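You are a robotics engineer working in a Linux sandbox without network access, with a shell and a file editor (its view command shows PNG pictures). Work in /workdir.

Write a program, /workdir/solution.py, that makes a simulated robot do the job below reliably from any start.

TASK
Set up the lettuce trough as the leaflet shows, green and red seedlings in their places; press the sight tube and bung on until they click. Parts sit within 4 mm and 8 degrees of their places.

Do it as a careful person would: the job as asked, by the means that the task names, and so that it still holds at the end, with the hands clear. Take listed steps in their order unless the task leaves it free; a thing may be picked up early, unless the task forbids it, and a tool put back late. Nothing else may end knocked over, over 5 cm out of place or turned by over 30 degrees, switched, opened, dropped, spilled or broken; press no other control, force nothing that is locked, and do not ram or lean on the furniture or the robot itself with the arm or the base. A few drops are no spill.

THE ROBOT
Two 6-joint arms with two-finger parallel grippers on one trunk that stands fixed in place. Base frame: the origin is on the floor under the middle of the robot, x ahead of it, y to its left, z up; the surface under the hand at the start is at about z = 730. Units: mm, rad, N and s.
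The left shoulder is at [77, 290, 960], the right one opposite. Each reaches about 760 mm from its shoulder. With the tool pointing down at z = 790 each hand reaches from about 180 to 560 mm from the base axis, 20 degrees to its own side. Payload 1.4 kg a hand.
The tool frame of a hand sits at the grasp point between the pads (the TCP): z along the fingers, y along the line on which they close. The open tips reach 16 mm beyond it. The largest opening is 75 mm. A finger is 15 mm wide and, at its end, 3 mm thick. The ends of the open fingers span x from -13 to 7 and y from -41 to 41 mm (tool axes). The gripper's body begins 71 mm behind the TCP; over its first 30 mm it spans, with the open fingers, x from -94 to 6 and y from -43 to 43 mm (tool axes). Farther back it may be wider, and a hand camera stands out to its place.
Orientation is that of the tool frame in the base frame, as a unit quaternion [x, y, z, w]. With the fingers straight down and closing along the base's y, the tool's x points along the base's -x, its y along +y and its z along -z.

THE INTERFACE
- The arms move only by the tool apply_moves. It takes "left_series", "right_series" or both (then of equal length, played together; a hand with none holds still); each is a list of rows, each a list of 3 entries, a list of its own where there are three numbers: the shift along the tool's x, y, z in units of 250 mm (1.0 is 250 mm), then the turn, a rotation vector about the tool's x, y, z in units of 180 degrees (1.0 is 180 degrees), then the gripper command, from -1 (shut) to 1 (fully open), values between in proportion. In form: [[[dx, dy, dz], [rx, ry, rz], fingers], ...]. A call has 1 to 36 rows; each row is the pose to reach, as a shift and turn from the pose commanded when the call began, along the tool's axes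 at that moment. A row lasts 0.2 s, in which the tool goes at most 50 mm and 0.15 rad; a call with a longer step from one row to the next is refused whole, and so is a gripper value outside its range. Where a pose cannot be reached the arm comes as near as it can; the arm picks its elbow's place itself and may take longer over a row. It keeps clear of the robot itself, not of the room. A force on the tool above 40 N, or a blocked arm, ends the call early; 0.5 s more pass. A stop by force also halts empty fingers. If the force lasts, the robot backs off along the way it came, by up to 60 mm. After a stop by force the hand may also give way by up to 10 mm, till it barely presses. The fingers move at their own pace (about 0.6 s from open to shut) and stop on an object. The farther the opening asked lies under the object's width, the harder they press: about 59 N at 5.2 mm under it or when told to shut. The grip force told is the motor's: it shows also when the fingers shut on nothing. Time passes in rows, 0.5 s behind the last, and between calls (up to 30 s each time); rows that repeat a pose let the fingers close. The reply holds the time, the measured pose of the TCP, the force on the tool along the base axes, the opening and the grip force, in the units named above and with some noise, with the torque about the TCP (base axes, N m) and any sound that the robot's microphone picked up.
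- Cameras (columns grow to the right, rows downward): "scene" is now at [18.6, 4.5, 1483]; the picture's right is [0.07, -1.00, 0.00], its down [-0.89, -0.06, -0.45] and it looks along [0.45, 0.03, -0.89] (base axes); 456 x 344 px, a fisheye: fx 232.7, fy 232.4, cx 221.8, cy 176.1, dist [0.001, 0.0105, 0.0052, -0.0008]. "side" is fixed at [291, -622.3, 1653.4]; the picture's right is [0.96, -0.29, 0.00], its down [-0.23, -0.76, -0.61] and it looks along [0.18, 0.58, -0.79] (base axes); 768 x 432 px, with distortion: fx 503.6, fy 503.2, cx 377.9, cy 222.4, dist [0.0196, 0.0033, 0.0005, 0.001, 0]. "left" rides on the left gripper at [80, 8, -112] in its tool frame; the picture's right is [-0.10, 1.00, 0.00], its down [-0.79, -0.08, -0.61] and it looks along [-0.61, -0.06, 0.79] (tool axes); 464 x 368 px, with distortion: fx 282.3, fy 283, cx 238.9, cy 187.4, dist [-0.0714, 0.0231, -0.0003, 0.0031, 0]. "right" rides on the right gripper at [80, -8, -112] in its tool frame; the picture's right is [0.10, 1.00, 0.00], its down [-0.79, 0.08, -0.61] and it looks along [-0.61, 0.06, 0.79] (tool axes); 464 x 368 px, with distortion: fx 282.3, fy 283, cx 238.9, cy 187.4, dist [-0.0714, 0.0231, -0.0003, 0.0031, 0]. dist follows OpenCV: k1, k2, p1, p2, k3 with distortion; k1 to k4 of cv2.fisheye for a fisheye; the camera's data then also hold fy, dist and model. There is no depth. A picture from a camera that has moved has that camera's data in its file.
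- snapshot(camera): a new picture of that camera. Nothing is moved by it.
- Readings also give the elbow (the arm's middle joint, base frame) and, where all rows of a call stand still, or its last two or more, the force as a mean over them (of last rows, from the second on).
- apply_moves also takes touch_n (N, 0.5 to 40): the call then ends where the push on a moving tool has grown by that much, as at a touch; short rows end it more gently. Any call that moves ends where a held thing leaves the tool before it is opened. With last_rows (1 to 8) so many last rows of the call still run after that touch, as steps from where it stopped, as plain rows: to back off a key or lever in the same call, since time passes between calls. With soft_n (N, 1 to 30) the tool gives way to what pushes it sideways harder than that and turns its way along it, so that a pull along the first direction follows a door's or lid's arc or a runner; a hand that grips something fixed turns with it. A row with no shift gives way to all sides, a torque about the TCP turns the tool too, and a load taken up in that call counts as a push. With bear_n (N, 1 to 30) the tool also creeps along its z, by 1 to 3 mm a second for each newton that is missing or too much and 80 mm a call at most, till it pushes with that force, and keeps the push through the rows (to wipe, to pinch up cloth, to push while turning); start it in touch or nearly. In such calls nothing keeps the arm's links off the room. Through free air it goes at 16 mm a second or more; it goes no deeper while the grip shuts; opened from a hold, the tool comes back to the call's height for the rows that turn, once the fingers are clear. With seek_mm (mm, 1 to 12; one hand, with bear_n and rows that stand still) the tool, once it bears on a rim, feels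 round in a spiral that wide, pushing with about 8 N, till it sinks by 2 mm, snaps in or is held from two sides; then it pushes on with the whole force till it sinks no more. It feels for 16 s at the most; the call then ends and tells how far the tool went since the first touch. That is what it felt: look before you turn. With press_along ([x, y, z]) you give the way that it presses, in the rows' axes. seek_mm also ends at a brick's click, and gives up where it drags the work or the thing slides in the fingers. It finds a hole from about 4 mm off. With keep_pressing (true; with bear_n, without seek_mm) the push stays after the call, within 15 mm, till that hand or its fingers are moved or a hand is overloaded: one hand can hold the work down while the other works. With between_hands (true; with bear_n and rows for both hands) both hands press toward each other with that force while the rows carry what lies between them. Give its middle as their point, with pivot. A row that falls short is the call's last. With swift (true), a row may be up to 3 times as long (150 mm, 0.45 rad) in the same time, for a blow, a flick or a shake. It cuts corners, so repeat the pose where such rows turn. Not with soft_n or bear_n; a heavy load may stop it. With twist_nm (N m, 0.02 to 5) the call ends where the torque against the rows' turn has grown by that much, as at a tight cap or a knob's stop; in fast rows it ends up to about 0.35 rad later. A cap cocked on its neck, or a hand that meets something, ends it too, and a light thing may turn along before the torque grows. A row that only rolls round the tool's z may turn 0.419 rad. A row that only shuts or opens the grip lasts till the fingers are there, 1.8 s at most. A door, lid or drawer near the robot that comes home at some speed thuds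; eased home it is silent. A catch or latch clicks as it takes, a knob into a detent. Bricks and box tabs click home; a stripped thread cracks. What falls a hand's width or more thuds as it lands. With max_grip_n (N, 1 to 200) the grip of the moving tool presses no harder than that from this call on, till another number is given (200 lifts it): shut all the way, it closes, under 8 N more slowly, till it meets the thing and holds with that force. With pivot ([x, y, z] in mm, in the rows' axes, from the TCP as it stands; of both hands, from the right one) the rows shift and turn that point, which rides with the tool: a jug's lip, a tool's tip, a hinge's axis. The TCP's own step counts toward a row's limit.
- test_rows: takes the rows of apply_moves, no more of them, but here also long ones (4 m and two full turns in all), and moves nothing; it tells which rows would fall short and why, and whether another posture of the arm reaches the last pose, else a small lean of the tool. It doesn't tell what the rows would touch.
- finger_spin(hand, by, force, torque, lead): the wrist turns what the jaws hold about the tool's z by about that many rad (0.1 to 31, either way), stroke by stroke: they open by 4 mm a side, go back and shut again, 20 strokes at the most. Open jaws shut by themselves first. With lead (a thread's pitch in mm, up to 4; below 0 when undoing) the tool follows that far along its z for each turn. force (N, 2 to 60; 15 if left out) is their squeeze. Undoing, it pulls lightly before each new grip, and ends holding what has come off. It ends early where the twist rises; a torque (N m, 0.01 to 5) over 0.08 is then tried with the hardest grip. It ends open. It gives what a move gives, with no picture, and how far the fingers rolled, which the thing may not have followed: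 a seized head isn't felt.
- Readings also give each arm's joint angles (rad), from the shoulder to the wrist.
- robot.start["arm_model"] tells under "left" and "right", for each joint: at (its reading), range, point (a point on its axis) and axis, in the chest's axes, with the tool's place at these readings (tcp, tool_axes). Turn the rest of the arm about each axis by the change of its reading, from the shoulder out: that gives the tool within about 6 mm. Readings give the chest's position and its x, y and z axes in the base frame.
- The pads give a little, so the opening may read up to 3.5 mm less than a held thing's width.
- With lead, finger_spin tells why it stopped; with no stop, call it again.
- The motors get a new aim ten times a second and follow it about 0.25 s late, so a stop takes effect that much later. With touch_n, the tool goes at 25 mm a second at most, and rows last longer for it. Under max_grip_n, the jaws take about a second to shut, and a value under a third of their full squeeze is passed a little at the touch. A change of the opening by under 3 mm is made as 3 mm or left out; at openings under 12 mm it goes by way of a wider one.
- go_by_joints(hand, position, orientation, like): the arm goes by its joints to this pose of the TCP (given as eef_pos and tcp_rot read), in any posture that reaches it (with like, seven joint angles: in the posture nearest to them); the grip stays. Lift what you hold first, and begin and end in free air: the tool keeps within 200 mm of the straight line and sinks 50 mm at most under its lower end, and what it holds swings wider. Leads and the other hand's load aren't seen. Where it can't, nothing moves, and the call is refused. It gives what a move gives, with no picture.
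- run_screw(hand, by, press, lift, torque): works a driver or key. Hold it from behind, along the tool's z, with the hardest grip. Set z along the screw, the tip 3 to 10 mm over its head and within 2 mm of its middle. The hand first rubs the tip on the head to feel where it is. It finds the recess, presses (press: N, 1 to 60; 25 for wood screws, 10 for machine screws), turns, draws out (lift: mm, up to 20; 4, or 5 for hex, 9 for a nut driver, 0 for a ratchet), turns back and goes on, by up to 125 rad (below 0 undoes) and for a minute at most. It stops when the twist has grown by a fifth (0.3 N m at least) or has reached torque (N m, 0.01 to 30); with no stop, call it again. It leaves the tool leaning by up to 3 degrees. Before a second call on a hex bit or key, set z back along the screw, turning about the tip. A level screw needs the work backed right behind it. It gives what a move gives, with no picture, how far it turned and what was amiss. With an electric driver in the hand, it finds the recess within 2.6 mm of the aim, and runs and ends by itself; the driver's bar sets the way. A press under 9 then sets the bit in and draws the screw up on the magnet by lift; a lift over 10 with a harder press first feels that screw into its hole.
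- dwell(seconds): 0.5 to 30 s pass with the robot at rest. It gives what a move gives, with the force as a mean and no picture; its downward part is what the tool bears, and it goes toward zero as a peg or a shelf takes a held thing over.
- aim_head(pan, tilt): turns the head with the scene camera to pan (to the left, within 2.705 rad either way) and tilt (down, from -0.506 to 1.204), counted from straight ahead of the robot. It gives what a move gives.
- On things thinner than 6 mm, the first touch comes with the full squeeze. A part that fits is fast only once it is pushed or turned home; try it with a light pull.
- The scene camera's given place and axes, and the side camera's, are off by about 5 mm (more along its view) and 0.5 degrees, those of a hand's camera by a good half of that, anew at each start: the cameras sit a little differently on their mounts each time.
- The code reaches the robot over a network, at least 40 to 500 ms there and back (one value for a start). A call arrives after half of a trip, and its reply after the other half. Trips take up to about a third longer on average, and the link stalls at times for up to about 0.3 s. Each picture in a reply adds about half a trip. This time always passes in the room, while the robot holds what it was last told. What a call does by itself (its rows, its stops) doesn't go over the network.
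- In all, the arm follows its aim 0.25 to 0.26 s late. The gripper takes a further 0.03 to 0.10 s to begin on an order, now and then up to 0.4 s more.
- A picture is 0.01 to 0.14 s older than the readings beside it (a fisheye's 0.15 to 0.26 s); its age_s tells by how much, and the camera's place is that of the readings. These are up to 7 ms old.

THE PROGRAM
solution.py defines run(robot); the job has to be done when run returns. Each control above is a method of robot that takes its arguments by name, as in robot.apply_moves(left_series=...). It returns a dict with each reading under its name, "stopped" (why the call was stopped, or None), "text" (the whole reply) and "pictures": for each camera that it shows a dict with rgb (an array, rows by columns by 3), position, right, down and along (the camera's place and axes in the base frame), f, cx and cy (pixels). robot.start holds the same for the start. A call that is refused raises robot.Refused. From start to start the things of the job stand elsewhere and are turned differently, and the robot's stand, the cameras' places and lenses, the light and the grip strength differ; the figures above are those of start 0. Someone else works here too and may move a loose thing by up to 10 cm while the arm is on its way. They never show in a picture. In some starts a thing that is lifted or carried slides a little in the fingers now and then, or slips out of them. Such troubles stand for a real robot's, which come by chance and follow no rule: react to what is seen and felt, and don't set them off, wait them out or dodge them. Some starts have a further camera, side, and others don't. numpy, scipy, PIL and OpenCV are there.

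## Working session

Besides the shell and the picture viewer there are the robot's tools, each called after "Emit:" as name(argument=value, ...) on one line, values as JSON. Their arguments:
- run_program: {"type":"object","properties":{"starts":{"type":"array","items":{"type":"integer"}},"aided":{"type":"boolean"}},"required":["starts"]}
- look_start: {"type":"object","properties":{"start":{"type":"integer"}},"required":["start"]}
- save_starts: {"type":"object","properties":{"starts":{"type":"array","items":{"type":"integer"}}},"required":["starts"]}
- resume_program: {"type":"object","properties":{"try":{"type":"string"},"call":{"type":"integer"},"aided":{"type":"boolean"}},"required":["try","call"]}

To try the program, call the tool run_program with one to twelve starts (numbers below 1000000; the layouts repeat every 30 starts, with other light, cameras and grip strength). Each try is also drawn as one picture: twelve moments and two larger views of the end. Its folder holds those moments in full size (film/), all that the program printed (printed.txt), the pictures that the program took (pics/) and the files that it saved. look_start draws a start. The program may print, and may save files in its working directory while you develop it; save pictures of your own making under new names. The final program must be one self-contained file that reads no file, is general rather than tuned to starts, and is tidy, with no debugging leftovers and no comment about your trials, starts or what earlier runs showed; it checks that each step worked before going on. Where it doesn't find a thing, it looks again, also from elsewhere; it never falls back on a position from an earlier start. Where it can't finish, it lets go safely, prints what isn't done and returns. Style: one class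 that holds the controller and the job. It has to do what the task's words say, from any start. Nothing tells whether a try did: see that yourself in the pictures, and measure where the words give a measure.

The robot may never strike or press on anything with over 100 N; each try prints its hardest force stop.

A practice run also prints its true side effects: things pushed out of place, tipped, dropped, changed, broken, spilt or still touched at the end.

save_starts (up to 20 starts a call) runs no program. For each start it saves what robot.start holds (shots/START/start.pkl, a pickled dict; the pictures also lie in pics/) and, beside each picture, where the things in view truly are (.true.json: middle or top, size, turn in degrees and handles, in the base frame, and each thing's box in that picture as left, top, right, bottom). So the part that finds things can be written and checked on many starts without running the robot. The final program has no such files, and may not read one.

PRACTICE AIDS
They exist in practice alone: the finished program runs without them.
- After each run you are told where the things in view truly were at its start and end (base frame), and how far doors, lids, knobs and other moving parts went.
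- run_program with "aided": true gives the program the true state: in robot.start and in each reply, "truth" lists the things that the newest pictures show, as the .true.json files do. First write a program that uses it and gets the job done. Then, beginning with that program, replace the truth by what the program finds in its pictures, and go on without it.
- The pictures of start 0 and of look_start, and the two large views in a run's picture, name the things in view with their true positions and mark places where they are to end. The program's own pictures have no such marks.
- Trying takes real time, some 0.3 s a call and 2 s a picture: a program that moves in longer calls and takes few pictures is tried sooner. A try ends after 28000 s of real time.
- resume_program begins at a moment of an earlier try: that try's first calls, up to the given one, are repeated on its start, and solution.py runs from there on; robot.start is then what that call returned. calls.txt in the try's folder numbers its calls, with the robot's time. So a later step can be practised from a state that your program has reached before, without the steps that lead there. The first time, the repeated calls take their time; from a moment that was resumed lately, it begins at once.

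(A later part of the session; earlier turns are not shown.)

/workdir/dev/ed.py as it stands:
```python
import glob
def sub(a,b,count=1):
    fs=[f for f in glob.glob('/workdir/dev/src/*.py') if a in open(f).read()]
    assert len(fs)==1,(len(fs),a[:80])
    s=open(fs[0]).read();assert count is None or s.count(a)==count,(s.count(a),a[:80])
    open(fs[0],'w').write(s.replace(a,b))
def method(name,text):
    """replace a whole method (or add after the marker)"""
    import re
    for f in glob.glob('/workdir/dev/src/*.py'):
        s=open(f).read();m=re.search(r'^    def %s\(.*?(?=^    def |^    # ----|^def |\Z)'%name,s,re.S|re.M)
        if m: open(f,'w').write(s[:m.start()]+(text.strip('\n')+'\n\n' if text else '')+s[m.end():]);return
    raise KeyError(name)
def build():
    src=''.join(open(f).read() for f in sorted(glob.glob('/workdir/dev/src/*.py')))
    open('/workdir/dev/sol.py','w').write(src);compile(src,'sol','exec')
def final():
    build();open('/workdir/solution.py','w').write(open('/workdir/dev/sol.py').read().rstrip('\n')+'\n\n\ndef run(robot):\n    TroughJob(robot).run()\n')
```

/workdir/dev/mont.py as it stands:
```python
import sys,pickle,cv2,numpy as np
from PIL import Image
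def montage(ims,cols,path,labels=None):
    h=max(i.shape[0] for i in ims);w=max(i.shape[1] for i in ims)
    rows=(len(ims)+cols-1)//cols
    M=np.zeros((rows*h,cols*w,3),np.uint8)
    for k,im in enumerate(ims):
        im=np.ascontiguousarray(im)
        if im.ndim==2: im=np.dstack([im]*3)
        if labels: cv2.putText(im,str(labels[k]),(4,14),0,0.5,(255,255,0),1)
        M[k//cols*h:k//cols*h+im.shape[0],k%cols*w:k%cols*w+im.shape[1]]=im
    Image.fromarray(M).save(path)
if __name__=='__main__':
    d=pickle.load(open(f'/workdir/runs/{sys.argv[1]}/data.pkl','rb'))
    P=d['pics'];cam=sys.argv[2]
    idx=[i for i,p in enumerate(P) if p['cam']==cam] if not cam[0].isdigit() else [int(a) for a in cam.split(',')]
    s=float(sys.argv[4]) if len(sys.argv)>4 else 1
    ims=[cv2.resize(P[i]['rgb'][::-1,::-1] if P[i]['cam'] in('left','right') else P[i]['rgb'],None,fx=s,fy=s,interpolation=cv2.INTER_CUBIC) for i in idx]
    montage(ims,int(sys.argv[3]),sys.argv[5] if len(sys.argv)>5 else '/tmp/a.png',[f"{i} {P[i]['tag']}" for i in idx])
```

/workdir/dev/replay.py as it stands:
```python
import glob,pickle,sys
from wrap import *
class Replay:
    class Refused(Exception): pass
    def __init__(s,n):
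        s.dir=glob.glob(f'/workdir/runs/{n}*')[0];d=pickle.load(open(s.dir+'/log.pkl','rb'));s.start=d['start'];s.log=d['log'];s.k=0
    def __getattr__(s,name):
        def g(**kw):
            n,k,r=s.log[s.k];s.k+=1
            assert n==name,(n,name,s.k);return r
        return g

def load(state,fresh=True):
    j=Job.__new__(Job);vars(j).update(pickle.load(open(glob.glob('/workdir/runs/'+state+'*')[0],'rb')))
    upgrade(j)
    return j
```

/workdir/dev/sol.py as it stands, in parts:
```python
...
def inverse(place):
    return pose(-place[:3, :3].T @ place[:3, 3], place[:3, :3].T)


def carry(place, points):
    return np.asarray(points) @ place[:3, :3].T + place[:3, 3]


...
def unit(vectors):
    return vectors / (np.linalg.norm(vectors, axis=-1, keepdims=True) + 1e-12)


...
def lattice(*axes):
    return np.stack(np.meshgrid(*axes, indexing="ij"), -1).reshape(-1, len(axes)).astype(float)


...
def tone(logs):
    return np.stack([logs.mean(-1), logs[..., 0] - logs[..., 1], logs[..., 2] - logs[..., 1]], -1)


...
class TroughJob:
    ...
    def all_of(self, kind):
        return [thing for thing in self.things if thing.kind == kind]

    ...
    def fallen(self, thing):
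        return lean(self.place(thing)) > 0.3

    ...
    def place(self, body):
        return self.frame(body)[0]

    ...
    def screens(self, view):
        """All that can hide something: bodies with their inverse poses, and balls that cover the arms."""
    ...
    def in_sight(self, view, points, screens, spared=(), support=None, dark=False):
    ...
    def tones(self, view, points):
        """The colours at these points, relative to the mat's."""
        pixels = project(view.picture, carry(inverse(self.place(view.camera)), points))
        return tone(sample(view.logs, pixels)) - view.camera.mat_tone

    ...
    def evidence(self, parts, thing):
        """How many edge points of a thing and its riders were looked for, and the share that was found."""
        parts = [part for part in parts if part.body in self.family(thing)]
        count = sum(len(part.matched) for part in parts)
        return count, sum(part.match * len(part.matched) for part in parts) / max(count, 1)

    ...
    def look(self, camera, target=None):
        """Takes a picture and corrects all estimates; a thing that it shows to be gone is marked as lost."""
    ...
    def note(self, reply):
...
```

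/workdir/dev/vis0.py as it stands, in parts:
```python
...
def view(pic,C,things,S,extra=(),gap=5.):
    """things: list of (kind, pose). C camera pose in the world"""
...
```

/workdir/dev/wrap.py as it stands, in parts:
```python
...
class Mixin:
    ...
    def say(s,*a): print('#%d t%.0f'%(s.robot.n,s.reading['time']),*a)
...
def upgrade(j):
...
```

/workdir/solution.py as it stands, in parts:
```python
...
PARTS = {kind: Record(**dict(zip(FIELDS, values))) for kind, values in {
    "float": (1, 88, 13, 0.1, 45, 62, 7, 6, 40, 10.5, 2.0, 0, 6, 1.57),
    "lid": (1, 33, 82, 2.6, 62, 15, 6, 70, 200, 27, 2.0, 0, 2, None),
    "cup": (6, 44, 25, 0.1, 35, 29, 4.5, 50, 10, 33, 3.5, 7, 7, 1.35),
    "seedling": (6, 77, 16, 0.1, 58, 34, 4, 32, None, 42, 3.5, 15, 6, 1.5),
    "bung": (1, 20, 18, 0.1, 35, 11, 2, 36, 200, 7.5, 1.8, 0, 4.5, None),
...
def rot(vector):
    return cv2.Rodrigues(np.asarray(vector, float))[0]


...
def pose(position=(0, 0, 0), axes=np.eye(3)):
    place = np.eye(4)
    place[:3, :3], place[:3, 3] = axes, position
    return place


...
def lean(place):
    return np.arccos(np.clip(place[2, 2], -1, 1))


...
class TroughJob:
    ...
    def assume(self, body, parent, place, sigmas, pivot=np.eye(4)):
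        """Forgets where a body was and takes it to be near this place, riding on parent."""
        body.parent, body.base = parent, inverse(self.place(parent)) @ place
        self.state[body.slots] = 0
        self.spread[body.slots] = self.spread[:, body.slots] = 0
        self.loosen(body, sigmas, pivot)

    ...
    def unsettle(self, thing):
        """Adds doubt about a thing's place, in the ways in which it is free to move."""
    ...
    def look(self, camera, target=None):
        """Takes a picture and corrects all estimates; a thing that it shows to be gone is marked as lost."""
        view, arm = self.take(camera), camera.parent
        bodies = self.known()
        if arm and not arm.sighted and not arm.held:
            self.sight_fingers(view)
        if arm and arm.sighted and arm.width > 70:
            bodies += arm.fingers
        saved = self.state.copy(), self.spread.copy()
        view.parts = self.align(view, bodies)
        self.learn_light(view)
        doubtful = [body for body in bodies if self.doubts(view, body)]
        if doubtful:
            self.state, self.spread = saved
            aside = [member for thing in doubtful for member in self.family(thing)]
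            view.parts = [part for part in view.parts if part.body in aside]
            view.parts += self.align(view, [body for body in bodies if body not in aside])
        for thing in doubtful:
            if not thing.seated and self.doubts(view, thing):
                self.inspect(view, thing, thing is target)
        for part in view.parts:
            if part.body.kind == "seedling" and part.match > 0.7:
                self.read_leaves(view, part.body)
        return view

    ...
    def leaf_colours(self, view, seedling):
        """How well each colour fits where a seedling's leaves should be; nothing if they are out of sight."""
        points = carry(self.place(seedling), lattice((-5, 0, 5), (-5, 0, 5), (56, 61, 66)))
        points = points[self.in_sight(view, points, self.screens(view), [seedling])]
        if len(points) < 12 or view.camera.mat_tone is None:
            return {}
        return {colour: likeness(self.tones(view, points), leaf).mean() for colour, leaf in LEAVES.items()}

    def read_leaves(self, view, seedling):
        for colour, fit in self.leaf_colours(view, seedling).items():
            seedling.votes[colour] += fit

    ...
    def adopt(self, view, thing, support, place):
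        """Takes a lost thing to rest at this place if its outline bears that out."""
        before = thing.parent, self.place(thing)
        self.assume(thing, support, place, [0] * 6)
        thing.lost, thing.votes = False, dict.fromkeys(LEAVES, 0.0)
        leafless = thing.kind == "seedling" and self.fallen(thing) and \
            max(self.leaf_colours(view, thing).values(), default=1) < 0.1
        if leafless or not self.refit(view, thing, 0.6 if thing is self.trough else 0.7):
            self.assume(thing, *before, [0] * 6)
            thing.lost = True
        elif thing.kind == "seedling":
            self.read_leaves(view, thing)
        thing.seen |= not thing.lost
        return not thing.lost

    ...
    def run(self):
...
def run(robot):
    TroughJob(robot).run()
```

Emit:
run_program(starts=[3000,3002,3003,3005,3007,3008,3010,3013,3014], aided=false)

```text
start 3000: the program ran to its end; ended at 693 s after 349 calls; force stops 0; side effects: none; picture: runs/071_start3000/film.png
truly, at the start (base frame, mm): lettuce trough middle [488.0, 30.0, 773.0], turned -90.0 degrees; level float middle [645.0, -205.0, 783.0], turned -90.0 degrees; trough lid middle [662.0, 30.0, 755.0], turned -90.0 degrees; net cup middle [465.0, 265.0, 761.0], turned -90.0 degrees; green lettuce seedling middle [465.0, -280.0, 777.0], turned -90.0 degrees; net cup middle [465.0, 340.0, 761.0], turned -90.0 degrees; red lettuce seedling middle [465.0, -205.0, 777.0], turned -40.0 degrees; net cup middle [465.0, 415.0, 761.0], turned -90.0 degrees; green lettuce seedling middle [545.0, -280.0, 777.0], turned 10.0 degrees; net cup middle [545.0, 265.0, 761.0], turned -90.0 degrees; red lettuce seedling middle [465.0, -355.0, 777.0], turned 60.0 degrees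; net cup middle [545.0, 340.0, 761.0], turned -90.0 degrees; green lettuce seedling middle [545.0, -355.0, 777.0], turned 110.0 degrees; net cup middle [545.0, 415.0, 761.0], turned -90.0 degrees; red lettuce seedling middle [545.0, -205.0, 777.0], turned 160.0 degrees; sight tube middle [645.0, -280.0, 762.0], turned -90.0 degrees
truly, at the end (base frame, mm): lettuce trough middle [487.0, 30.0, 773.0], turned -90.0 degrees; level float middle [516.0, -89.0, 787.0], turned -81.0 degrees; trough lid middle [486.0, 30.0, 816.0], turned -90.0 degrees; net cup middle [531.0, -18.0, 798.0], turned -140.0 degrees; green lettuce seedling middle [530.0, 59.0, 818.0], turned -56.0 degrees; net cup middle [531.0, 60.0, 798.0], turned -150.0 degrees; red lettuce seedling middle [529.0, 139.0, 818.0], turned -10.0 degrees; net cup middle [443.0, -16.0, 798.0], turned -147.0 degrees; green lettuce seedling middle [444.0, 139.0, 818.0], turned 56.0 degrees; net cup middle [530.0, 138.0, 798.0], turned -117.0 degrees; red lettuce seedling middle [444.0, 61.0, 818.0], turned 111.0 degrees; net cup middle [443.0, 62.0, 798.0], turned -138.0 degrees; green lettuce seedling middle [443.0, -17.0, 818.0], turned 152.0 degrees; net cup middle [443.0, 139.0, 798.0], turned -126.0 degrees; red lettuce seedling middle [530.0, -17.0, 818.0], turned 179.0 degrees; sight tube middle [516.0, -88.0, 834.0], turned -68.0 degrees
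the lid needs another attempt
the trough is set up

start 3002: the program ran to its end; ended at 677 s after 290 calls; force stops 0; side effects: none; picture: runs/071_start3002/film.png
truly, at the start (base frame, mm): lettuce trough middle [480.0, 43.0, 773.0], turned -90.0 degrees; level float middle [638.0, -192.0, 783.0], turned -90.0 degrees; trough lid middle [654.0, 43.0, 755.0], turned -90.0 degrees; net cup middle [456.0, 277.0, 761.0], turned -90.0 degrees; green lettuce seedling middle [458.0, -268.0, 777.0], turned -90.0 degrees; net cup middle [456.0, 352.0, 761.0], turned -90.0 degrees; red lettuce seedling middle [458.0, -193.0, 777.0], turned -40.0 degrees; net cup middle [456.0, 427.0, 761.0], turned -90.0 degrees; green lettuce seedling middle [538.0, -267.0, 777.0], turned 10.0 degrees; net cup middle [536.0, 278.0, 761.0], turned -90.0 degrees; red lettuce seedling middle [459.0, -343.0, 777.0], turned 60.0 degrees; net cup middle [536.0, 353.0, 761.0], turned -90.0 degrees; green lettuce seedling middle [539.0, -342.0, 777.0], turned 110.0 degrees; net cup middle [536.0, 428.0, 761.0], turned -90.0 degrees; red lettuce seedling middle [538.0, -192.0, 777.0], turned 160.0 degrees; sight tube middle [638.0, -267.0, 762.0], turned -90.0 degrees
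truly, at the end (base frame, mm): lettuce trough middle [480.0, 43.0, 773.0], turned -90.0 degrees; level float middle [510.0, -75.0, 787.0], turned -75.0 degrees; trough lid middle [480.0, 42.0, 816.0], turned -90.0 degrees; net cup middle [523.0, -6.0, 798.0], turned -142.0 degrees; green lettuce seedling middle [523.0, 72.0, 818.0], turned -56.0 degrees; net cup middle [524.0, 73.0, 798.0], turned -146.0 degrees; red lettuce seedling middle [524.0, 149.0, 818.0], turned -11.0 degrees; net cup middle [436.0, -5.0, 798.0], turned -146.0 degrees; green lettuce seedling middle [435.0, 150.0, 818.0], turned 57.0 degrees; net cup middle [523.0, 150.0, 798.0], turned -140.0 degrees; red lettuce seedling middle [436.0, 73.0, 818.0], turned 111.0 degrees; net cup middle [436.0, 72.0, 798.0], turned -139.0 degrees; green lettuce seedling middle [437.0, -5.0, 818.0], turned 152.0 degrees; net cup middle [435.0, 151.0, 798.0], turned -126.0 degrees; red lettuce seedling middle [525.0, -5.0, 818.0], turned 179.0 degrees; sight tube middle [510.0, -76.0, 834.0], turned -67.0 degrees
the trough is set up

start 3003: the program ran to its end; ended at 624 s after 322 calls; force stops 0; side effects: none; picture: runs/071_start3003/film.png
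truly, at the start (base frame, mm): lettuce trough middle [488.0, 30.0, 773.0], turned -90.0 degrees; level float middle [645.0, -205.0, 783.0], turned -90.0 degrees; trough lid middle [662.0, 30.0, 755.0], turned -90.0 degrees; net cup middle [465.0, 265.0, 761.0], turned -90.0 degrees; green lettuce seedling middle [465.0, -280.0, 777.0], turned -90.0 degrees; net cup middle [465.0, 340.0, 761.0], turned -90.0 degrees; red lettuce seedling middle [465.0, -205.0, 777.0], turned -40.0 degrees; net cup middle [465.0, 415.0, 761.0], turned -90.0 degrees; green lettuce seedling middle [545.0, -280.0, 777.0], turned 10.0 degrees; net cup middle [545.0, 265.0, 761.0], turned -90.0 degrees; red lettuce seedling middle [465.0, -355.0, 777.0], turned 60.0 degrees; net cup middle [545.0, 340.0, 761.0], turned -90.0 degrees; green lettuce seedling middle [545.0, -355.0, 777.0], turned 110.0 degrees; net cup middle [545.0, 415.0, 761.0], turned -90.0 degrees; red lettuce seedling middle [545.0, -205.0, 777.0], turned 160.0 degrees; sight tube middle [645.0, -280.0, 762.0], turned -90.0 degrees
truly, at the end (base frame, mm): lettuce trough middle [487.0, 30.0, 773.0], turned -90.0 degrees; level float middle [518.0, -88.0, 787.0], turned -75.0 degrees; trough lid middle [486.0, 31.0, 816.0], turned -90.0 degrees; net cup middle [531.0, -16.0, 798.0], turned -142.0 degrees; green lettuce seedling middle [531.0, 61.0, 818.0], turned -56.0 degrees; net cup middle [531.0, 60.0, 798.0], turned -133.0 degrees; red lettuce seedling middle [529.0, 138.0, 818.0], turned -11.0 degrees; net cup middle [443.0, -16.0, 798.0], turned -147.0 degrees; green lettuce seedling middle [444.0, 140.0, 818.0], turned 57.0 degrees; net cup middle [529.0, 140.0, 798.0], turned -118.0 degrees; red lettuce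 seedling middle [443.0, 63.0, 818.0], turned 111.0 degrees; net cup middle [442.0, 62.0, 798.0], turned -140.0 degrees; green lettuce seedling middle [442.0, -17.0, 818.0], turned 152.0 degrees; net cup middle [442.0, 140.0, 798.0], turned -126.0 degrees; red lettuce seedling middle [531.0, -15.0, 818.0], turned -180.0 degrees; sight tube middle [516.0, -87.0, 834.0], turned -67.0 degrees
the trough is set up

start 3005: the program ran to its end; ended at 1524 s after 631 calls; force stops 0; side effects: none; picture: runs/071_start3005/film.png
truly, at the start (base frame, mm): lettuce trough middle [477.0, 31.0, 773.0], turned -89.0 degrees; level float middle [637.0, -202.0, 783.0], turned -89.0 degrees; trough lid middle [651.0, 33.0, 755.0], turned -89.0 degrees; net cup middle [451.0, 266.0, 761.0], turned -89.0 degrees; green lettuce seedling middle [458.0, -279.0, 777.0], turned -89.0 degrees; net cup middle [450.0, 341.0, 761.0], turned -89.0 degrees; red lettuce seedling middle [457.0, -204.0, 777.0], turned -39.0 degrees; net cup middle [449.0, 416.0, 761.0], turned -89.0 degrees; green lettuce seedling middle [538.0, -278.0, 777.0], turned 11.0 degrees; net cup middle [531.0, 267.0, 761.0], turned -89.0 degrees; red lettuce seedling middle [458.0, -354.0, 777.0], turned 61.0 degrees; net cup middle [530.0, 342.0, 761.0], turned -89.0 degrees; green lettuce seedling middle [538.0, -353.0, 777.0], turned 111.0 degrees; net cup middle [529.0, 417.0, 761.0], turned -89.0 degrees; red lettuce seedling middle [537.0, -203.0, 777.0], turned 161.0 degrees; sight tube middle [638.0, -277.0, 762.0], turned -89.0 degrees
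truly, at the end (base frame, mm): lettuce trough middle [478.0, 33.0, 773.0], turned -89.0 degrees; level float middle [510.0, -83.0, 787.0], turned -60.0 degrees; trough lid middle [478.0, 34.0, 816.0], turned -88.0 degrees; net cup middle [524.0, -13.0, 798.0], turned -141.0 degrees; green lettuce seedling middle [521.0, 66.0, 818.0], turned -54.0 degrees; net cup middle [522.0, 64.0, 798.0], turned -133.0 degrees; red lettuce seedling middle [519.0, 142.0, 818.0], turned -8.0 degrees; net cup middle [436.0, -16.0, 798.0], turned -146.0 degrees; green lettuce seedling middle [432.0, 142.0, 818.0], turned 57.0 degrees; net cup middle [519.0, 144.0, 798.0], turned -68.0 degrees; red lettuce seedling middle [435.0, 63.0, 818.0], turned 112.0 degrees; net cup middle [434.0, 63.0, 798.0], turned -126.0 degrees; green lettuce seedling middle [436.0, -15.0, 818.0], turned 153.0 degrees; net cup middle [431.0, 141.0, 798.0], turned -126.0 degrees; red lettuce seedling middle [524.0, -14.0, 818.0], turned -179.0 degrees; sight tube middle [442.0, -289.0, 762.0], turned -111.0 degrees
the tube needs another attempt
picking up a fallen tube
the tube needs another attempt
picking up a fallen tube
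the tube needs another attempt
the tube needs another attempt
the tube needs another attempt
the tube needs another attempt
not done: tube

start 3007: the program ran to its end; ended at 720 s after 323 calls; force stops 0; side effects: none; picture: runs/071_start3007/film.png
truly, at the start (base frame, mm): lettuce trough middle [488.0, 30.0, 773.0], turned -90.0 degrees; level float middle [645.0, -205.0, 783.0], turned -90.0 degrees; trough lid middle [662.0, 30.0, 755.0], turned -90.0 degrees; net cup middle [465.0, 265.0, 761.0], turned -90.0 degrees; green lettuce seedling middle [465.0, -280.0, 777.0], turned -90.0 degrees; net cup middle [465.0, 340.0, 761.0], turned -90.0 degrees; red lettuce seedling middle [465.0, -205.0, 777.0], turned -40.0 degrees; net cup middle [465.0, 415.0, 761.0], turned -90.0 degrees; green lettuce seedling middle [545.0, -280.0, 777.0], turned 10.0 degrees; net cup middle [545.0, 265.0, 761.0], turned -90.0 degrees; red lettuce seedling middle [465.0, -355.0, 777.0], turned 60.0 degrees; net cup middle [545.0, 340.0, 761.0], turned -90.0 degrees; green lettuce seedling middle [545.0, -355.0, 777.0], turned 110.0 degrees; net cup middle [545.0, 415.0, 761.0], turned -90.0 degrees; red lettuce seedling middle [545.0, -205.0, 777.0], turned 160.0 degrees; sight tube middle [645.0, -280.0, 762.0], turned -90.0 degrees
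truly, at the end (base frame, mm): lettuce trough middle [486.0, 30.0, 773.0], turned -90.0 degrees; level float middle [514.0, -88.0, 787.0], turned -74.0 degrees; trough lid middle [485.0, 29.0, 816.0], turned -90.0 degrees; net cup middle [530.0, -20.0, 798.0], turned -142.0 degrees; green lettuce seedling middle [528.0, 59.0, 818.0], turned -56.0 degrees; net cup middle [529.0, 60.0, 798.0], turned -147.0 degrees; red lettuce seedling middle [529.0, 135.0, 818.0], turned -11.0 degrees; net cup middle [441.0, -20.0, 798.0], turned -139.0 degrees; green lettuce seedling middle [442.0, 136.0, 818.0], turned 61.0 degrees; net cup middle [529.0, 137.0, 798.0], turned -140.0 degrees; red lettuce seedling middle [441.0, 61.0, 818.0], turned 112.0 degrees; net cup middle [440.0, 59.0, 798.0], turned -140.0 degrees; green lettuce seedling middle [443.0, -19.0, 818.0], turned 148.0 degrees; net cup middle [440.0, 136.0, 798.0], turned -125.0 degrees; red lettuce seedling middle [530.0, -19.0, 818.0], turned -180.0 degrees; sight tube middle [514.0, -89.0, 834.0], turned -67.0 degrees
the cup needs another attempt
the trough is set up

start 3008: the program ran to its end; ended at 674 s after 334 calls; force stops 0; side effects: none; picture: runs/071_start3008/film.png
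truly, at the start (base frame, mm): lettuce trough middle [488.0, 30.0, 773.0], turned -90.0 degrees; level float middle [645.0, -205.0, 783.0], turned -90.0 degrees; trough lid middle [662.0, 30.0, 755.0], turned -90.0 degrees; net cup middle [465.0, 265.0, 761.0], turned -90.0 degrees; green lettuce seedling middle [465.0, -280.0, 777.0], turned -90.0 degrees; net cup middle [465.0, 340.0, 761.0], turned -90.0 degrees; red lettuce seedling middle [465.0, -205.0, 777.0], turned -40.0 degrees; net cup middle [465.0, 415.0, 761.0], turned -90.0 degrees; green lettuce seedling middle [545.0, -280.0, 777.0], turned 10.0 degrees; net cup middle [545.0, 265.0, 761.0], turned -90.0 degrees; red lettuce seedling middle [465.0, -355.0, 777.0], turned 60.0 degrees; net cup middle [545.0, 340.0, 761.0], turned -90.0 degrees; green lettuce seedling middle [545.0, -355.0, 777.0], turned 110.0 degrees; net cup middle [545.0, 415.0, 761.0], turned -90.0 degrees; red lettuce seedling middle [545.0, -205.0, 777.0], turned 160.0 degrees; sight tube middle [645.0, -280.0, 762.0], turned -90.0 degrees
truly, at the end (base frame, mm): lettuce trough middle [487.0, 30.0, 773.0], turned -90.0 degrees; level float middle [517.0, -89.0, 787.0], turned -76.0 degrees; trough lid middle [487.0, 30.0, 816.0], turned -90.0 degrees; net cup middle [530.0, -18.0, 798.0], turned -141.0 degrees; green lettuce seedling middle [531.0, 61.0, 818.0], turned -56.0 degrees; net cup middle [531.0, 60.0, 798.0], turned -146.0 degrees; red lettuce seedling middle [531.0, 138.0, 818.0], turned -11.0 degrees; net cup middle [442.0, -19.0, 798.0], turned -146.0 degrees; green lettuce seedling middle [443.0, 139.0, 818.0], turned 56.0 degrees; net cup middle [530.0, 139.0, 798.0], turned -117.0 degrees; red lettuce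 seedling middle [443.0, 61.0, 818.0], turned 110.0 degrees; net cup middle [443.0, 60.0, 798.0], turned -139.0 degrees; green lettuce seedling middle [442.0, -18.0, 818.0], turned 153.0 degrees; net cup middle [442.0, 139.0, 798.0], turned -126.0 degrees; red lettuce seedling middle [532.0, -18.0, 818.0], turned 180.0 degrees; sight tube middle [517.0, -88.0, 834.0], turned -67.0 degrees
the tube needs another attempt
the trough is set up

start 3010: the program ran to its end; ended at 632 s after 295 calls; force stops 0; side effects: none; picture: runs/071_start3010/film.png
truly, at the start (base frame, mm): lettuce trough middle [473.0, 32.0, 773.0], turned -90.0 degrees; level float middle [631.0, -203.0, 783.0], turned -90.0 degrees; trough lid middle [647.0, 32.0, 755.0], turned -90.0 degrees; net cup middle [450.0, 267.0, 761.0], turned -90.0 degrees; green lettuce seedling middle [451.0, -278.0, 777.0], turned -90.0 degrees; net cup middle [450.0, 342.0, 761.0], turned -90.0 degrees; red lettuce seedling middle [451.0, -203.0, 777.0], turned -40.0 degrees; net cup middle [450.0, 417.0, 761.0], turned -90.0 degrees; green lettuce seedling middle [531.0, -278.0, 777.0], turned 10.0 degrees; net cup middle [530.0, 267.0, 761.0], turned -90.0 degrees; red lettuce seedling middle [451.0, -353.0, 777.0], turned 60.0 degrees; net cup middle [530.0, 342.0, 761.0], turned -90.0 degrees; green lettuce seedling middle [531.0, -353.0, 777.0], turned 110.0 degrees; net cup middle [530.0, 417.0, 761.0], turned -90.0 degrees; red lettuce seedling middle [531.0, -203.0, 777.0], turned 160.0 degrees; sight tube middle [631.0, -278.0, 762.0], turned -90.0 degrees
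truly, at the end (base frame, mm): lettuce trough middle [473.0, 32.0, 773.0], turned -90.0 degrees; level float middle [503.0, -86.0, 787.0], turned -87.0 degrees; trough lid middle [473.0, 33.0, 816.0], turned -90.0 degrees; net cup middle [518.0, -15.0, 798.0], turned -143.0 degrees; green lettuce seedling middle [519.0, 62.0, 818.0], turned -56.0 degrees; net cup middle [518.0, 61.0, 798.0], turned -136.0 degrees; red lettuce seedling middle [517.0, 139.0, 818.0], turned -11.0 degrees; net cup middle [429.0, -14.0, 798.0], turned -148.0 degrees; green lettuce seedling middle [431.0, 143.0, 818.0], turned 55.0 degrees; net cup middle [518.0, 140.0, 798.0], turned -118.0 degrees; red lettuce seedling middle [429.0, 64.0, 818.0], turned 111.0 degrees; net cup middle [429.0, 62.0, 798.0], turned -140.0 degrees; green lettuce seedling middle [430.0, -15.0, 818.0], turned 151.0 degrees; net cup middle [430.0, 142.0, 798.0], turned -127.0 degrees; red lettuce seedling middle [517.0, -15.0, 818.0], turned 180.0 degrees; sight tube middle [503.0, -85.0, 834.0], turned -67.0 degrees
the trough is set up

start 3013: the program ran to its end; ended at 737 s after 308 calls; force stops 0; side effects: none; picture: runs/071_start3013/film.png
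truly, at the start (base frame, mm): lettuce trough middle [474.0, 40.0, 773.0], turned -89.0 degrees; level float middle [634.0, -192.0, 783.0], turned -89.0 degrees; trough lid middle [648.0, 43.0, 755.0], turned -89.0 degrees; net cup middle [448.0, 275.0, 761.0], turned -89.0 degrees; green lettuce seedling middle [456.0, -270.0, 777.0], turned -89.0 degrees; net cup middle [447.0, 350.0, 761.0], turned -89.0 degrees; red lettuce seedling middle [454.0, -195.0, 777.0], turned -39.0 degrees; net cup middle [446.0, 425.0, 761.0], turned -89.0 degrees; green lettuce seedling middle [536.0, -269.0, 777.0], turned 11.0 degrees; net cup middle [528.0, 276.0, 761.0], turned -89.0 degrees; red lettuce seedling middle [457.0, -345.0, 777.0], turned 61.0 degrees; net cup middle [527.0, 351.0, 761.0], turned -89.0 degrees; green lettuce seedling middle [537.0, -344.0, 777.0], turned 111.0 degrees; net cup middle [526.0, 426.0, 761.0], turned -89.0 degrees; red lettuce seedling middle [534.0, -194.0, 777.0], turned 161.0 degrees; sight tube middle [636.0, -267.0, 762.0], turned -89.0 degrees
truly, at the end (base frame, mm): lettuce trough middle [473.0, 40.0, 773.0], turned -89.0 degrees; level float middle [506.0, -77.0, 787.0], turned -75.0 degrees; trough lid middle [472.0, 41.0, 816.0], turned -89.0 degrees; net cup middle [517.0, -5.0, 798.0], turned -139.0 degrees; green lettuce seedling middle [519.0, 72.0, 818.0], turned -54.0 degrees; net cup middle [517.0, 73.0, 798.0], turned -159.0 degrees; red lettuce seedling middle [513.0, 151.0, 818.0], turned -10.0 degrees; net cup middle [429.0, -7.0, 798.0], turned -146.0 degrees; green lettuce seedling middle [427.0, 148.0, 818.0], turned 58.0 degrees; net cup middle [515.0, 150.0, 798.0], turned -140.0 degrees; red lettuce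 seedling middle [428.0, 70.0, 818.0], turned 112.0 degrees; net cup middle [427.0, 70.0, 798.0], turned -163.0 degrees; green lettuce seedling middle [430.0, -7.0, 818.0], turned 150.0 degrees; net cup middle [426.0, 148.0, 798.0], turned -126.0 degrees; red lettuce seedling middle [518.0, -5.0, 818.0], turned -180.0 degrees; sight tube middle [504.0, -76.0, 834.0], turned -66.0 degrees
the trough is set up

start 3014: the program ran to its end; ended at 705 s after 312 calls; force stops 0; side effects: none; picture: runs/071_start3014/film.png
truly, at the start (base frame, mm): lettuce trough middle [480.0, 37.0, 773.0], turned -91.0 degrees; level float middle [632.0, -201.0, 783.0], turned -91.0 degrees; trough lid middle [654.0, 34.0, 755.0], turned -91.0 degrees; net cup middle [461.0, 272.0, 761.0], turned -91.0 degrees; green lettuce seedling middle [451.0, -273.0, 777.0], turned -91.0 degrees; net cup middle [463.0, 347.0, 761.0], turned -91.0 degrees; red lettuce seedling middle [453.0, -198.0, 777.0], turned -41.0 degrees; net cup middle [464.0, 422.0, 761.0], turned -91.0 degrees; green lettuce seedling middle [531.0, -274.0, 777.0], turned 9.0 degrees; net cup middle [541.0, 271.0, 761.0], turned -91.0 degrees; red lettuce seedling middle [450.0, -348.0, 777.0], turned 59.0 degrees; net cup middle [543.0, 346.0, 761.0], turned -91.0 degrees; green lettuce seedling middle [530.0, -349.0, 777.0], turned 109.0 degrees; net cup middle [544.0, 421.0, 761.0], turned -91.0 degrees; red lettuce seedling middle [533.0, -199.0, 777.0], turned 159.0 degrees; sight tube middle [631.0, -276.0, 762.0], turned -91.0 degrees
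truly, at the end (base frame, mm): lettuce trough middle [479.0, 37.0, 773.0], turned -91.0 degrees; level float middle [507.0, -81.0, 787.0], turned -74.0 degrees; trough lid middle [479.0, 38.0, 816.0], turned -91.0 degrees; net cup middle [522.0, -11.0, 798.0], turned -144.0 degrees; green lettuce seedling middle [523.0, 68.0, 818.0], turned -58.0 degrees; net cup middle [522.0, 67.0, 798.0], turned -148.0 degrees; red lettuce seedling middle [525.0, 145.0, 818.0], turned -13.0 degrees; net cup middle [434.0, -8.0, 798.0], turned -147.0 degrees; green lettuce seedling middle [437.0, 146.0, 818.0], turned 55.0 degrees; net cup middle [524.0, 146.0, 798.0], turned -142.0 degrees; red lettuce seedling middle [524.0, -11.0, 818.0], turned 97.0 degrees; net cup middle [434.0, 68.0, 798.0], turned -153.0 degrees; green lettuce seedling middle [433.0, -8.0, 818.0], turned 152.0 degrees; net cup middle [436.0, 147.0, 798.0], turned -126.0 degrees; red lettuce seedling middle [436.0, 69.0, 818.0], turned -171.0 degrees; sight tube middle [507.0, -81.0, 834.0], turned -68.0 degrees
the bung needs another attempt
the trough is set up
```

```bash
cd /workdir/dev; cat > pics.py <<'E'
"""montage of an unaided try's pictures by call number: pics.py RUN from to [step]"""
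import glob,sys,numpy as np
from PIL import Image
from mont import montage
d=glob.glob('/workdir/runs/'+sys.argv[1]+'*')[0]
calls=[l.split() for l in open(d+'/calls.txt') if l.split()[0].isdigit()]
fs=[f for f in sorted(glob.glob(d+'/pics/*.png')) if not f.split('/')[-1].startswith('000')]
P=[(int(c[0]),c[1],f) for c,f in zip([c for c in calls if c[3]=='snapshot'],fs) if int(sys.argv[2])<=int(c[0])<=int(sys.argv[3])][::int((sys.argv+[1])[4])][:20]
w=280 if len(P)>12 else 348
ims=[np.array(Image.open(f).convert('RGB').rotate(0 if 'scene' in f else 180).resize((w,w*368//464),Image.LANCZOS)) for _,_,f in P]
montage(ims,1400//w,'/tmp/a.png',['%d %s'%p[:2] for p in P])
E
python3 pics.py 071_start3005 270 330 2; sed -n 270,345p /workdir/runs/071_start3005/calls.txt | grep -v snapshot | awk '{printf "%s:%s ",$1,$2}'
```

```text
271:555.4 273:557.7 275:559.1 276:560.2 277:561.1 278:562.7 279:564.8 280:566.7 282:574.7 283:580.6 285:585.1 287:596.5 289:604.9 291:608.1 293:611.2 295:614.1 296:616.2 298:623.9 300:626.9 301:628.1 302:630.2 303:634.8 305:637.9 307:640.1 308:642.1 310:650.5 311:651.9 313:654.9 314:656.2 315:658.2 316:664.3 318:667.6 320:670.1 321:672.2 323:679.6 325:682.4 327:685.3 329:688.2 331:691.1 333:693.9 335:696.1 337:699.1 339:701.9 341:704.7 343:707.7 345:710.5 
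```

View /tmp/a.png

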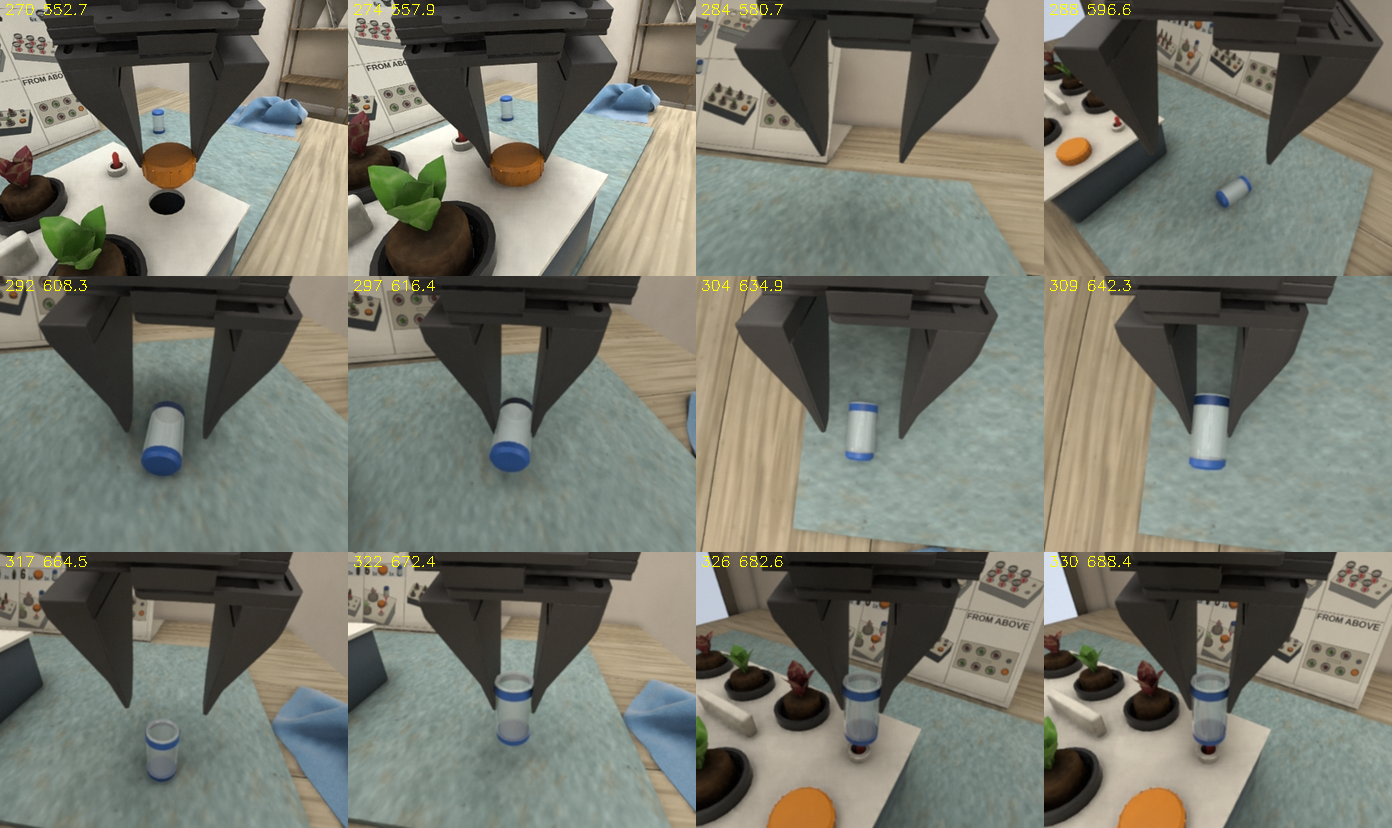

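```bash
cd /workdir/dev; ls /workdir/runs/071_start3005/film; python3 pics.py 071_start3005 281 294; python3 - <<'E'
from sol import *
import glob,json
d='/workdir/runs/071_start3005'
calls=[l.split() for l in open(d+'/calls.txt') if l.split()[0].isdigit()]
fs=[f for f in sorted(glob.glob(d+'/pics/*.png')) if not f.split('/')[-1].startswith('000')]
P={int(c[0]):f for c,f in zip([c for c in calls if c[3]=='snapshot'],fs)}
for n in (284,290,292):
    p=json.load(open(P[n][:-3]+'json'));print(n,P[n][-14:],p['position'],p['along'])
E
```

```text
00_0s.png
01_53s.png
02_102s.png
03_162s.png
04_244s.png
05_345s.png
06_543s.png
07_747s.png
08_969s.png
09_1137s.png
10_1343s.png
11_1524s.png
284 /322_right.png [511.0, -298.2, 873.3] [0.9288, 0.1331, -0.3459]
290 /328_right.png [465.4, -233.3, 902.3] [0.7299, -0.1135, -0.674]
292 /331_right.png [463.9, -233.9, 862.5] [0.7356, -0.0993, -0.6702]
```

View /tmp/a.png

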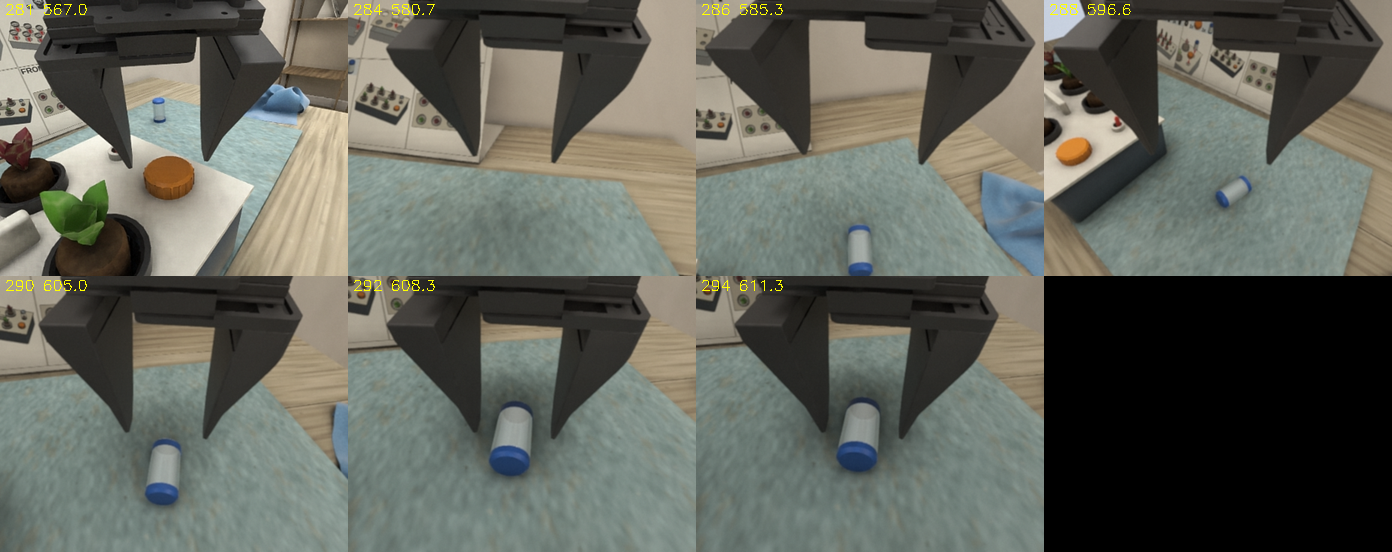

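```bash
cd /workdir/dev; grep -l "RIGHT tube" /workdir/runs/0*/trace.txt | tr '\n' ' '; echo; cat stub_knock2.py | head -30; cat knocker.py | head -40; cat rs.sh; cat > t_cap.py <<'E'
import glob,sys
from replay import *
import knocker
from multiprocessing import Pool
cv2.setNumThreads(1)
class One:
    def snapshot(s,camera): return s.r
class B(TroughJob):
    def head_shows(s,t): return True
def faces(j,v,t):
    P=j.place(t);eye=carry(inverse(P),j.place(v.camera)[:3,3]);z=45*(eye[2]>22)
    pts=carry(P,lattice((-4,0,4),(-4,0,4),[z]))
    if not j.in_sight(v,pts,j.screens(v),[t]).all() or v.camera.mat_tone is None: return None
    T=j.tones(v,pts);return z,abs(unit(eye-[0,0,z])[2]),np.linalg.norm(eye),*np.percentile(T[:,2]-T[:,1],[0,50,100])
def one(d):
    out=[]
    for st in glob.glob(d+'/s15_*')[:1]+glob.glob(d+'/s00_*')[:1]:
        try:
            j=B.__new__(B);vars(j).update(pickle.load(open(st,'rb')));upgrade(j)
            L=pickle.load(open(d+'/log.pkl','rb'))['log']
        except Exception as e: continue
        j.robot=One();t=j.all_of('tube')[0]
        for n,kw,r in L[j.calls:j.calls+8]:
            if n=='apply_moves':
                j.note(r)
                if j.right.squeeze>5 or j.left.squeeze>5: break
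            elif n=='snapshot' and kw['camera']!='scene':
                j.robot.r=r;v=j.look(getattr(j,kw['camera']).camera);c,m=j.evidence(v.parts,t)
                if not t.lost and c>=8 and m>.55 and not j.fallen(t):
                    f=faces(j,v,t)
                    if f: out.append((d[14:],m,*f))
    return out
if __name__=='__main__':
    with Pool(2) as p: R=sum(p.map(one,sorted(glob.glob('/workdir/runs/0[4-6]*_start*'))),[])
    A=np.array([r[1:] for r in R]);np.set_printoptions(precision=2);print(len(A));print(np.percentile(A,[0,1,5,50,100],axis=0))
    for r in sorted(R,key=lambda r:r[-2])[:5]: print(r[0],np.array(r[1:]))
E
export OMP_NUM_THREADS=1 OPENBLAS_NUM_THREADS=1; time python3 t_cap.py
python3 - <<'E'
from sol import *
from PIL import Image
import glob
d='/workdir/runs/071_start3005'
calls=[l.split() for l in open(d+'/calls.txt') if l.split()[0].isdigit()]
fs=[f for f in sorted(glob.glob(d+'/pics/*.png')) if not f.split('/')[-1].startswith('000')]
P={int(c[0]):f for c,f in zip([c for c in calls if c[3]=='snapshot'],fs)}
for n,(x,y) in {292:(161,186),288:(178,200),317:(162,178),322:(165,128)}.items():
    im=np.log(np.array(Image.open(P[n]).convert('RGB').rotate(180)).astype(float)+8);x,y=int(x*464/348),int(y*464/348)
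    T=tone(im[y-3:y+4,x-4:x+5]).reshape(-1,3)-np.median(tone(im[300:340,120:190]).reshape(-1,3),0);print(n,np.percentile(T[:,2]-T[:,1],[0,50,100]).round(2))
E
```

```text
/workdir/runs/047_start23/trace.txt /workdir/runs/055_start2/trace.txt /workdir/runs/055_start4/trace.txt /workdir/runs/055_start6/trace.txt /workdir/runs/056_start1/trace.txt /workdir/runs/056_start10/trace.txt /workdir/runs/056_start11/trace.txt /workdir/runs/056_start2/trace.txt /workdir/runs/056_start3/trace.txt /workdir/runs/056_start9/trace.txt /workdir/runs/057_start46/trace.txt /workdir/runs/057_start47/trace.txt /workdir/runs/057_start49/trace.txt /workdir/runs/057_start51/trace.txt /workdir/runs/057_start52/trace.txt /workdir/runs/057_start53/trace.txt 
import sys
sys.path.insert(0,'/workdir/dev')
from knocker import *
def run(robot): launch(robot,script)
import sys
sys.path.insert(0,'/workdir/dev')
from wrap import *
from stub_knock import knock
import wrap
class Knocker(wrap.Job):
    knocked=False
    def advance(s,seat):
        if seat.kind=='tube' and not s.knocked:
            s.knocked=True;thing=s.all_of('tube')[0]
            if not thing.lost and not s.fallen(thing):
                knock(s,thing,s.dice().uniform(-np.pi,np.pi),38);return True
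        return super().advance(seat)
def script(j):
    j.__class__=Knocker;j.run()
#!/bin/bash
# rs.sh RUN/STATE 'python statements using j'
f=$(ls /workdir/runs/$1*.pkl)
cat > /workdir/solution.py <<E
import sys
sys.path.insert(0,'/workdir/dev')
from wrap import *
def script(j):
    ${2:-pass}
    j.run()
def run(robot): launch(robot,script,'$f')
E
echo $f
202
[[  0.86  45.     0.23 153.12   0.07   0.09   0.11]
 [  0.87  45.     0.25 156.28   0.09   0.12   0.16]
 [  0.91  45.     0.29 158.06   0.15   0.2    0.23]
 [  0.98  45.     0.51 187.02   0.78   0.79   0.81]
 [  1.    45.     0.72 227.06   0.91   0.91   0.93]]
057_start48 [  1.    45.     0.24 154.54   0.07   0.09   0.11]
041_start18 [  1.    45.     0.26 157.89   0.07   0.11   0.12]
040_start2 [  0.98  45.     0.25 158.01   0.1    0.12   0.17]
053_start36 [  1.    45.     0.25 157.08   0.09   0.13   0.16]
040_start2 [  0.98  45.     0.25 158.69   0.11   0.14   0.18]
292 [0.8  0.84 0.89]
288 [0.49 0.77 0.89]
317 [-0.03 -0.03 -0.01]
322 [-0.11 -0.07 -0.02]
real	0m29.423s
user	0m51.689s
sys	0m3.310s
```

```bash
cd /workdir/dev; cat >> t_cap.py <<'E'
    for lo,hi in ((.2,.3),(.3,.35),(.35,.4),(.4,.45),(.45,.5),(.5,.6),(.6,1)):
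        k=(A[:,2]>=lo)&(A[:,2]<hi)
        if k.any(): print(lo,k.sum(),np.percentile(A[k,5],[0,10,50]))
E
export OMP_NUM_THREADS=1 OPENBLAS_NUM_THREADS=1; python3 t_cap.py | tail -7; cat stub_knock.py; for d in $(grep -l "RIGHT tube" /workdir/runs/05[5-7]*/trace.txt); do echo $d $(grep -c "RIGHT tube" $d) $(tail -1 $d | cut -c1-120 | grep -o "tube.*"); done
```

```text
0.2 13 [0.09 0.11 0.15]
0.3 7 [0.22 0.22 0.22]
0.35 12 [0.19 0.2  0.28]
0.4 10 [0.46 0.68 0.76]
0.45 43 [0.33 0.67 0.77]
0.5 47 [0.39 0.69 0.79]
0.6 70 [0.75 0.8  0.85]
import sys
sys.path.insert(0,'/workdir/dev')
from wrap import *
def knock(j,thing,angle,height):
    arm=j.right;j.park(j.left)
    d=np.array([np.cos(angle),np.sin(angle),0]);r=4 if thing.kind=='float' else 12
    axes=hand_axes(0,.6);at=lambda s:pose(carry(j.place(thing),[0,0,height])+s*d-axes@[0,0,13],axes)
    arm.opening=75;j.travel(arm,raised(at(0),60));j.look(arm.camera,thing)
    j.set_fingers(arm,0);j.settle(arm,raised(at(-r-24),60));j.settle(arm,at(-r-24));j.slide(arm,at(8 if thing.kind=='tube' else 48),8)
    j.slide(arm,raised(j.place(arm),60));arm.opening=75;j.lose(thing);j.say('INJECT knock',thing.kind,'%.0f'%np.degrees(angle))
def truth(j,kind):
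    j.overlook(j.place(j.all_of(kind)[0])[:3,3],0)
    j.say('SUM',[(t['name'],t['centre'],t['tilt']) for t in j.robot.truth if kind in t['name']])
def script(j):
    j.wake();j.search(True)
    for kind,height in (('tube',38),('float',60)):
        thing=j.all_of(kind)[0]
        angle=j.dice().uniform(-np.pi,np.pi) if kind=='tube' else j.dice().uniform(-1.2,1.7)
        knock(j,thing,angle,height)
        for k in range(6):
            j.search(False)
            if thing.lost: j.say('FAILED lost');j.lose(thing);continue
            if not j.fallen(thing): break
            if not j.stand_up(thing): j.say('FAILED no plan');break
            j.put_back()
        truth(j,kind)
def run(robot): launch(robot,script)
/workdir/runs/055_start2/trace.txt 1 tube1 163.5/90
/workdir/runs/055_start4/trace.txt 2 tube1 378.7/0
/workdir/runs/055_start6/trace.txt 1 tube1 163.5/90
/workdir/runs/056_start1/trace.txt 1 tube1 205.9/90
/workdir/runs/056_start10/trace.txt 1 tube1 227.6/90
/workdir/runs/056_start11/trace.txt 1 tube1 182.3/90
/workdir/runs/056_start2/trace.txt 2 tube1 391.2/90
/workdir/runs/056_start3/trace.txt 1 tube1 177.7/90
/workdir/runs/056_start9/trace.txt 1 tube1 180.6/89
/workdir/runs/057_start46/trace.txt 2 tube1 1.0/0
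/workdir/runs/057_start47/trace.txt 2 tube1 1.0/0
/workdir/runs/057_start49/trace.txt 2 tube1 1.0/0
/workdir/runs/057_start51/trace.txt 2 tube1 0.5/0
/workdir/runs/057_start52/trace.txt 3 tube1 1.1/0
/workdir/runs/057_start53/trace.txt 3 tube1 1.0/0
```

```bash
cd /workdir/dev; cp -r src bak/src_071; python3 - <<'E'
from ed import *
sub('''            if part.body.kind == "seedling" and part.match > 0.7:
                self.read_leaves(view, part.body)
''','''            if part.match > 0.7:
                self.read_colours(view, part.body)
''')
sub('''        elif thing.kind == "seedling":
            self.read_leaves(view, thing)
''','''        else:
            self.read_colours(view, thing)
''')
method('read_leaves','''
    def wrong_way_round(self, view, tube):
        """Whether the end of the sight tube that faces the camera is blue though it should be open, or the reverse."""
        eye = carry(inverse(self.place(tube)), self.place(view.camera)[:3, 3])
        end = PARTS["tube"].height * (eye[2] > 0)
        points = carry(self.place(tube), lattice((-4, 0, 4), (-4, 0, 4), [end]))
        # From the side the cap mirrors the room, and along the axis it shows through the open end.
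        if not 0.45 < abs(unit(eye - [0, 0, end])[2]) < 0.9 or view.camera.mat_tone is None or \\
                not self.in_sight(view, points, self.screens(view), [tube]).all():
            return False
        blue = np.median(self.tones(view, points) @ [0, -1, 1])
        return blue < 0.2 if end else blue > 0.45

    def read_colours(self, view, thing):
        """Adds what the outline can't tell: a seedling's colour, and which end of a loose sight tube is the cap."""
        if thing.kind == "seedling":
            for colour, fit in self.leaf_colours(view, thing).items():
                thing.votes[colour] += fit
        elif thing.kind == "tube" and thing.parent is self.table and view.camera is not self.head and \\
                self.wrong_way_round(view, thing):
            turned = self.place(thing) @ pose([0, 0, PARTS["tube"].height], rot([np.pi, 0, 0]))
            self.assume(thing, self.table, turned, [0] * 6)
            self.unsettle(thing)
''')
build()
E
cat > knocker2.py <<'E'
import sys
sys.path.insert(0,'/workdir/dev')
from knocker import *
class Flipper(Knocker):
    flipped=False
    def deaf(s): return s.robot.start.get('side_mode',int(abs(s.left.at[0])*1000)%3>0)
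    def wrong_way_round(s,view,tube):
        r=super().wrong_way_round(view,tube)
        if s.knocked: s.say('ENDS',r,'lean %.0f'%np.degrees(lean(s.place(tube))))
        if s.flipped and s.deaf() and not getattr(s,'stood',0):
            if abs(lean(s.place(tube))-1.57)<.3: return False
            s.stood=True
        return r
    def stand_up(s,thing):
        if thing.kind=='tube' and not s.flipped:
            s.flipped=True;s.say('INJECT flip deaf',s.deaf())
            s.assume(thing,s.table,s.place(thing)@pose([0,0,45],rot([np.pi,0,0])),[0]*6);s.unsettle(thing)
        return super().stand_up(thing)
def script(j):
    j.__class__=Flipper;j.run()
E
printf "import sys\nsys.path.insert(0,'/workdir/dev')\nfrom knocker2 import *\ndef run(robot): launch(robot,script)\n" > ../solution.py; grep -n "read_leaves" *.py src/*.py | head
```

```text
(no output)
```

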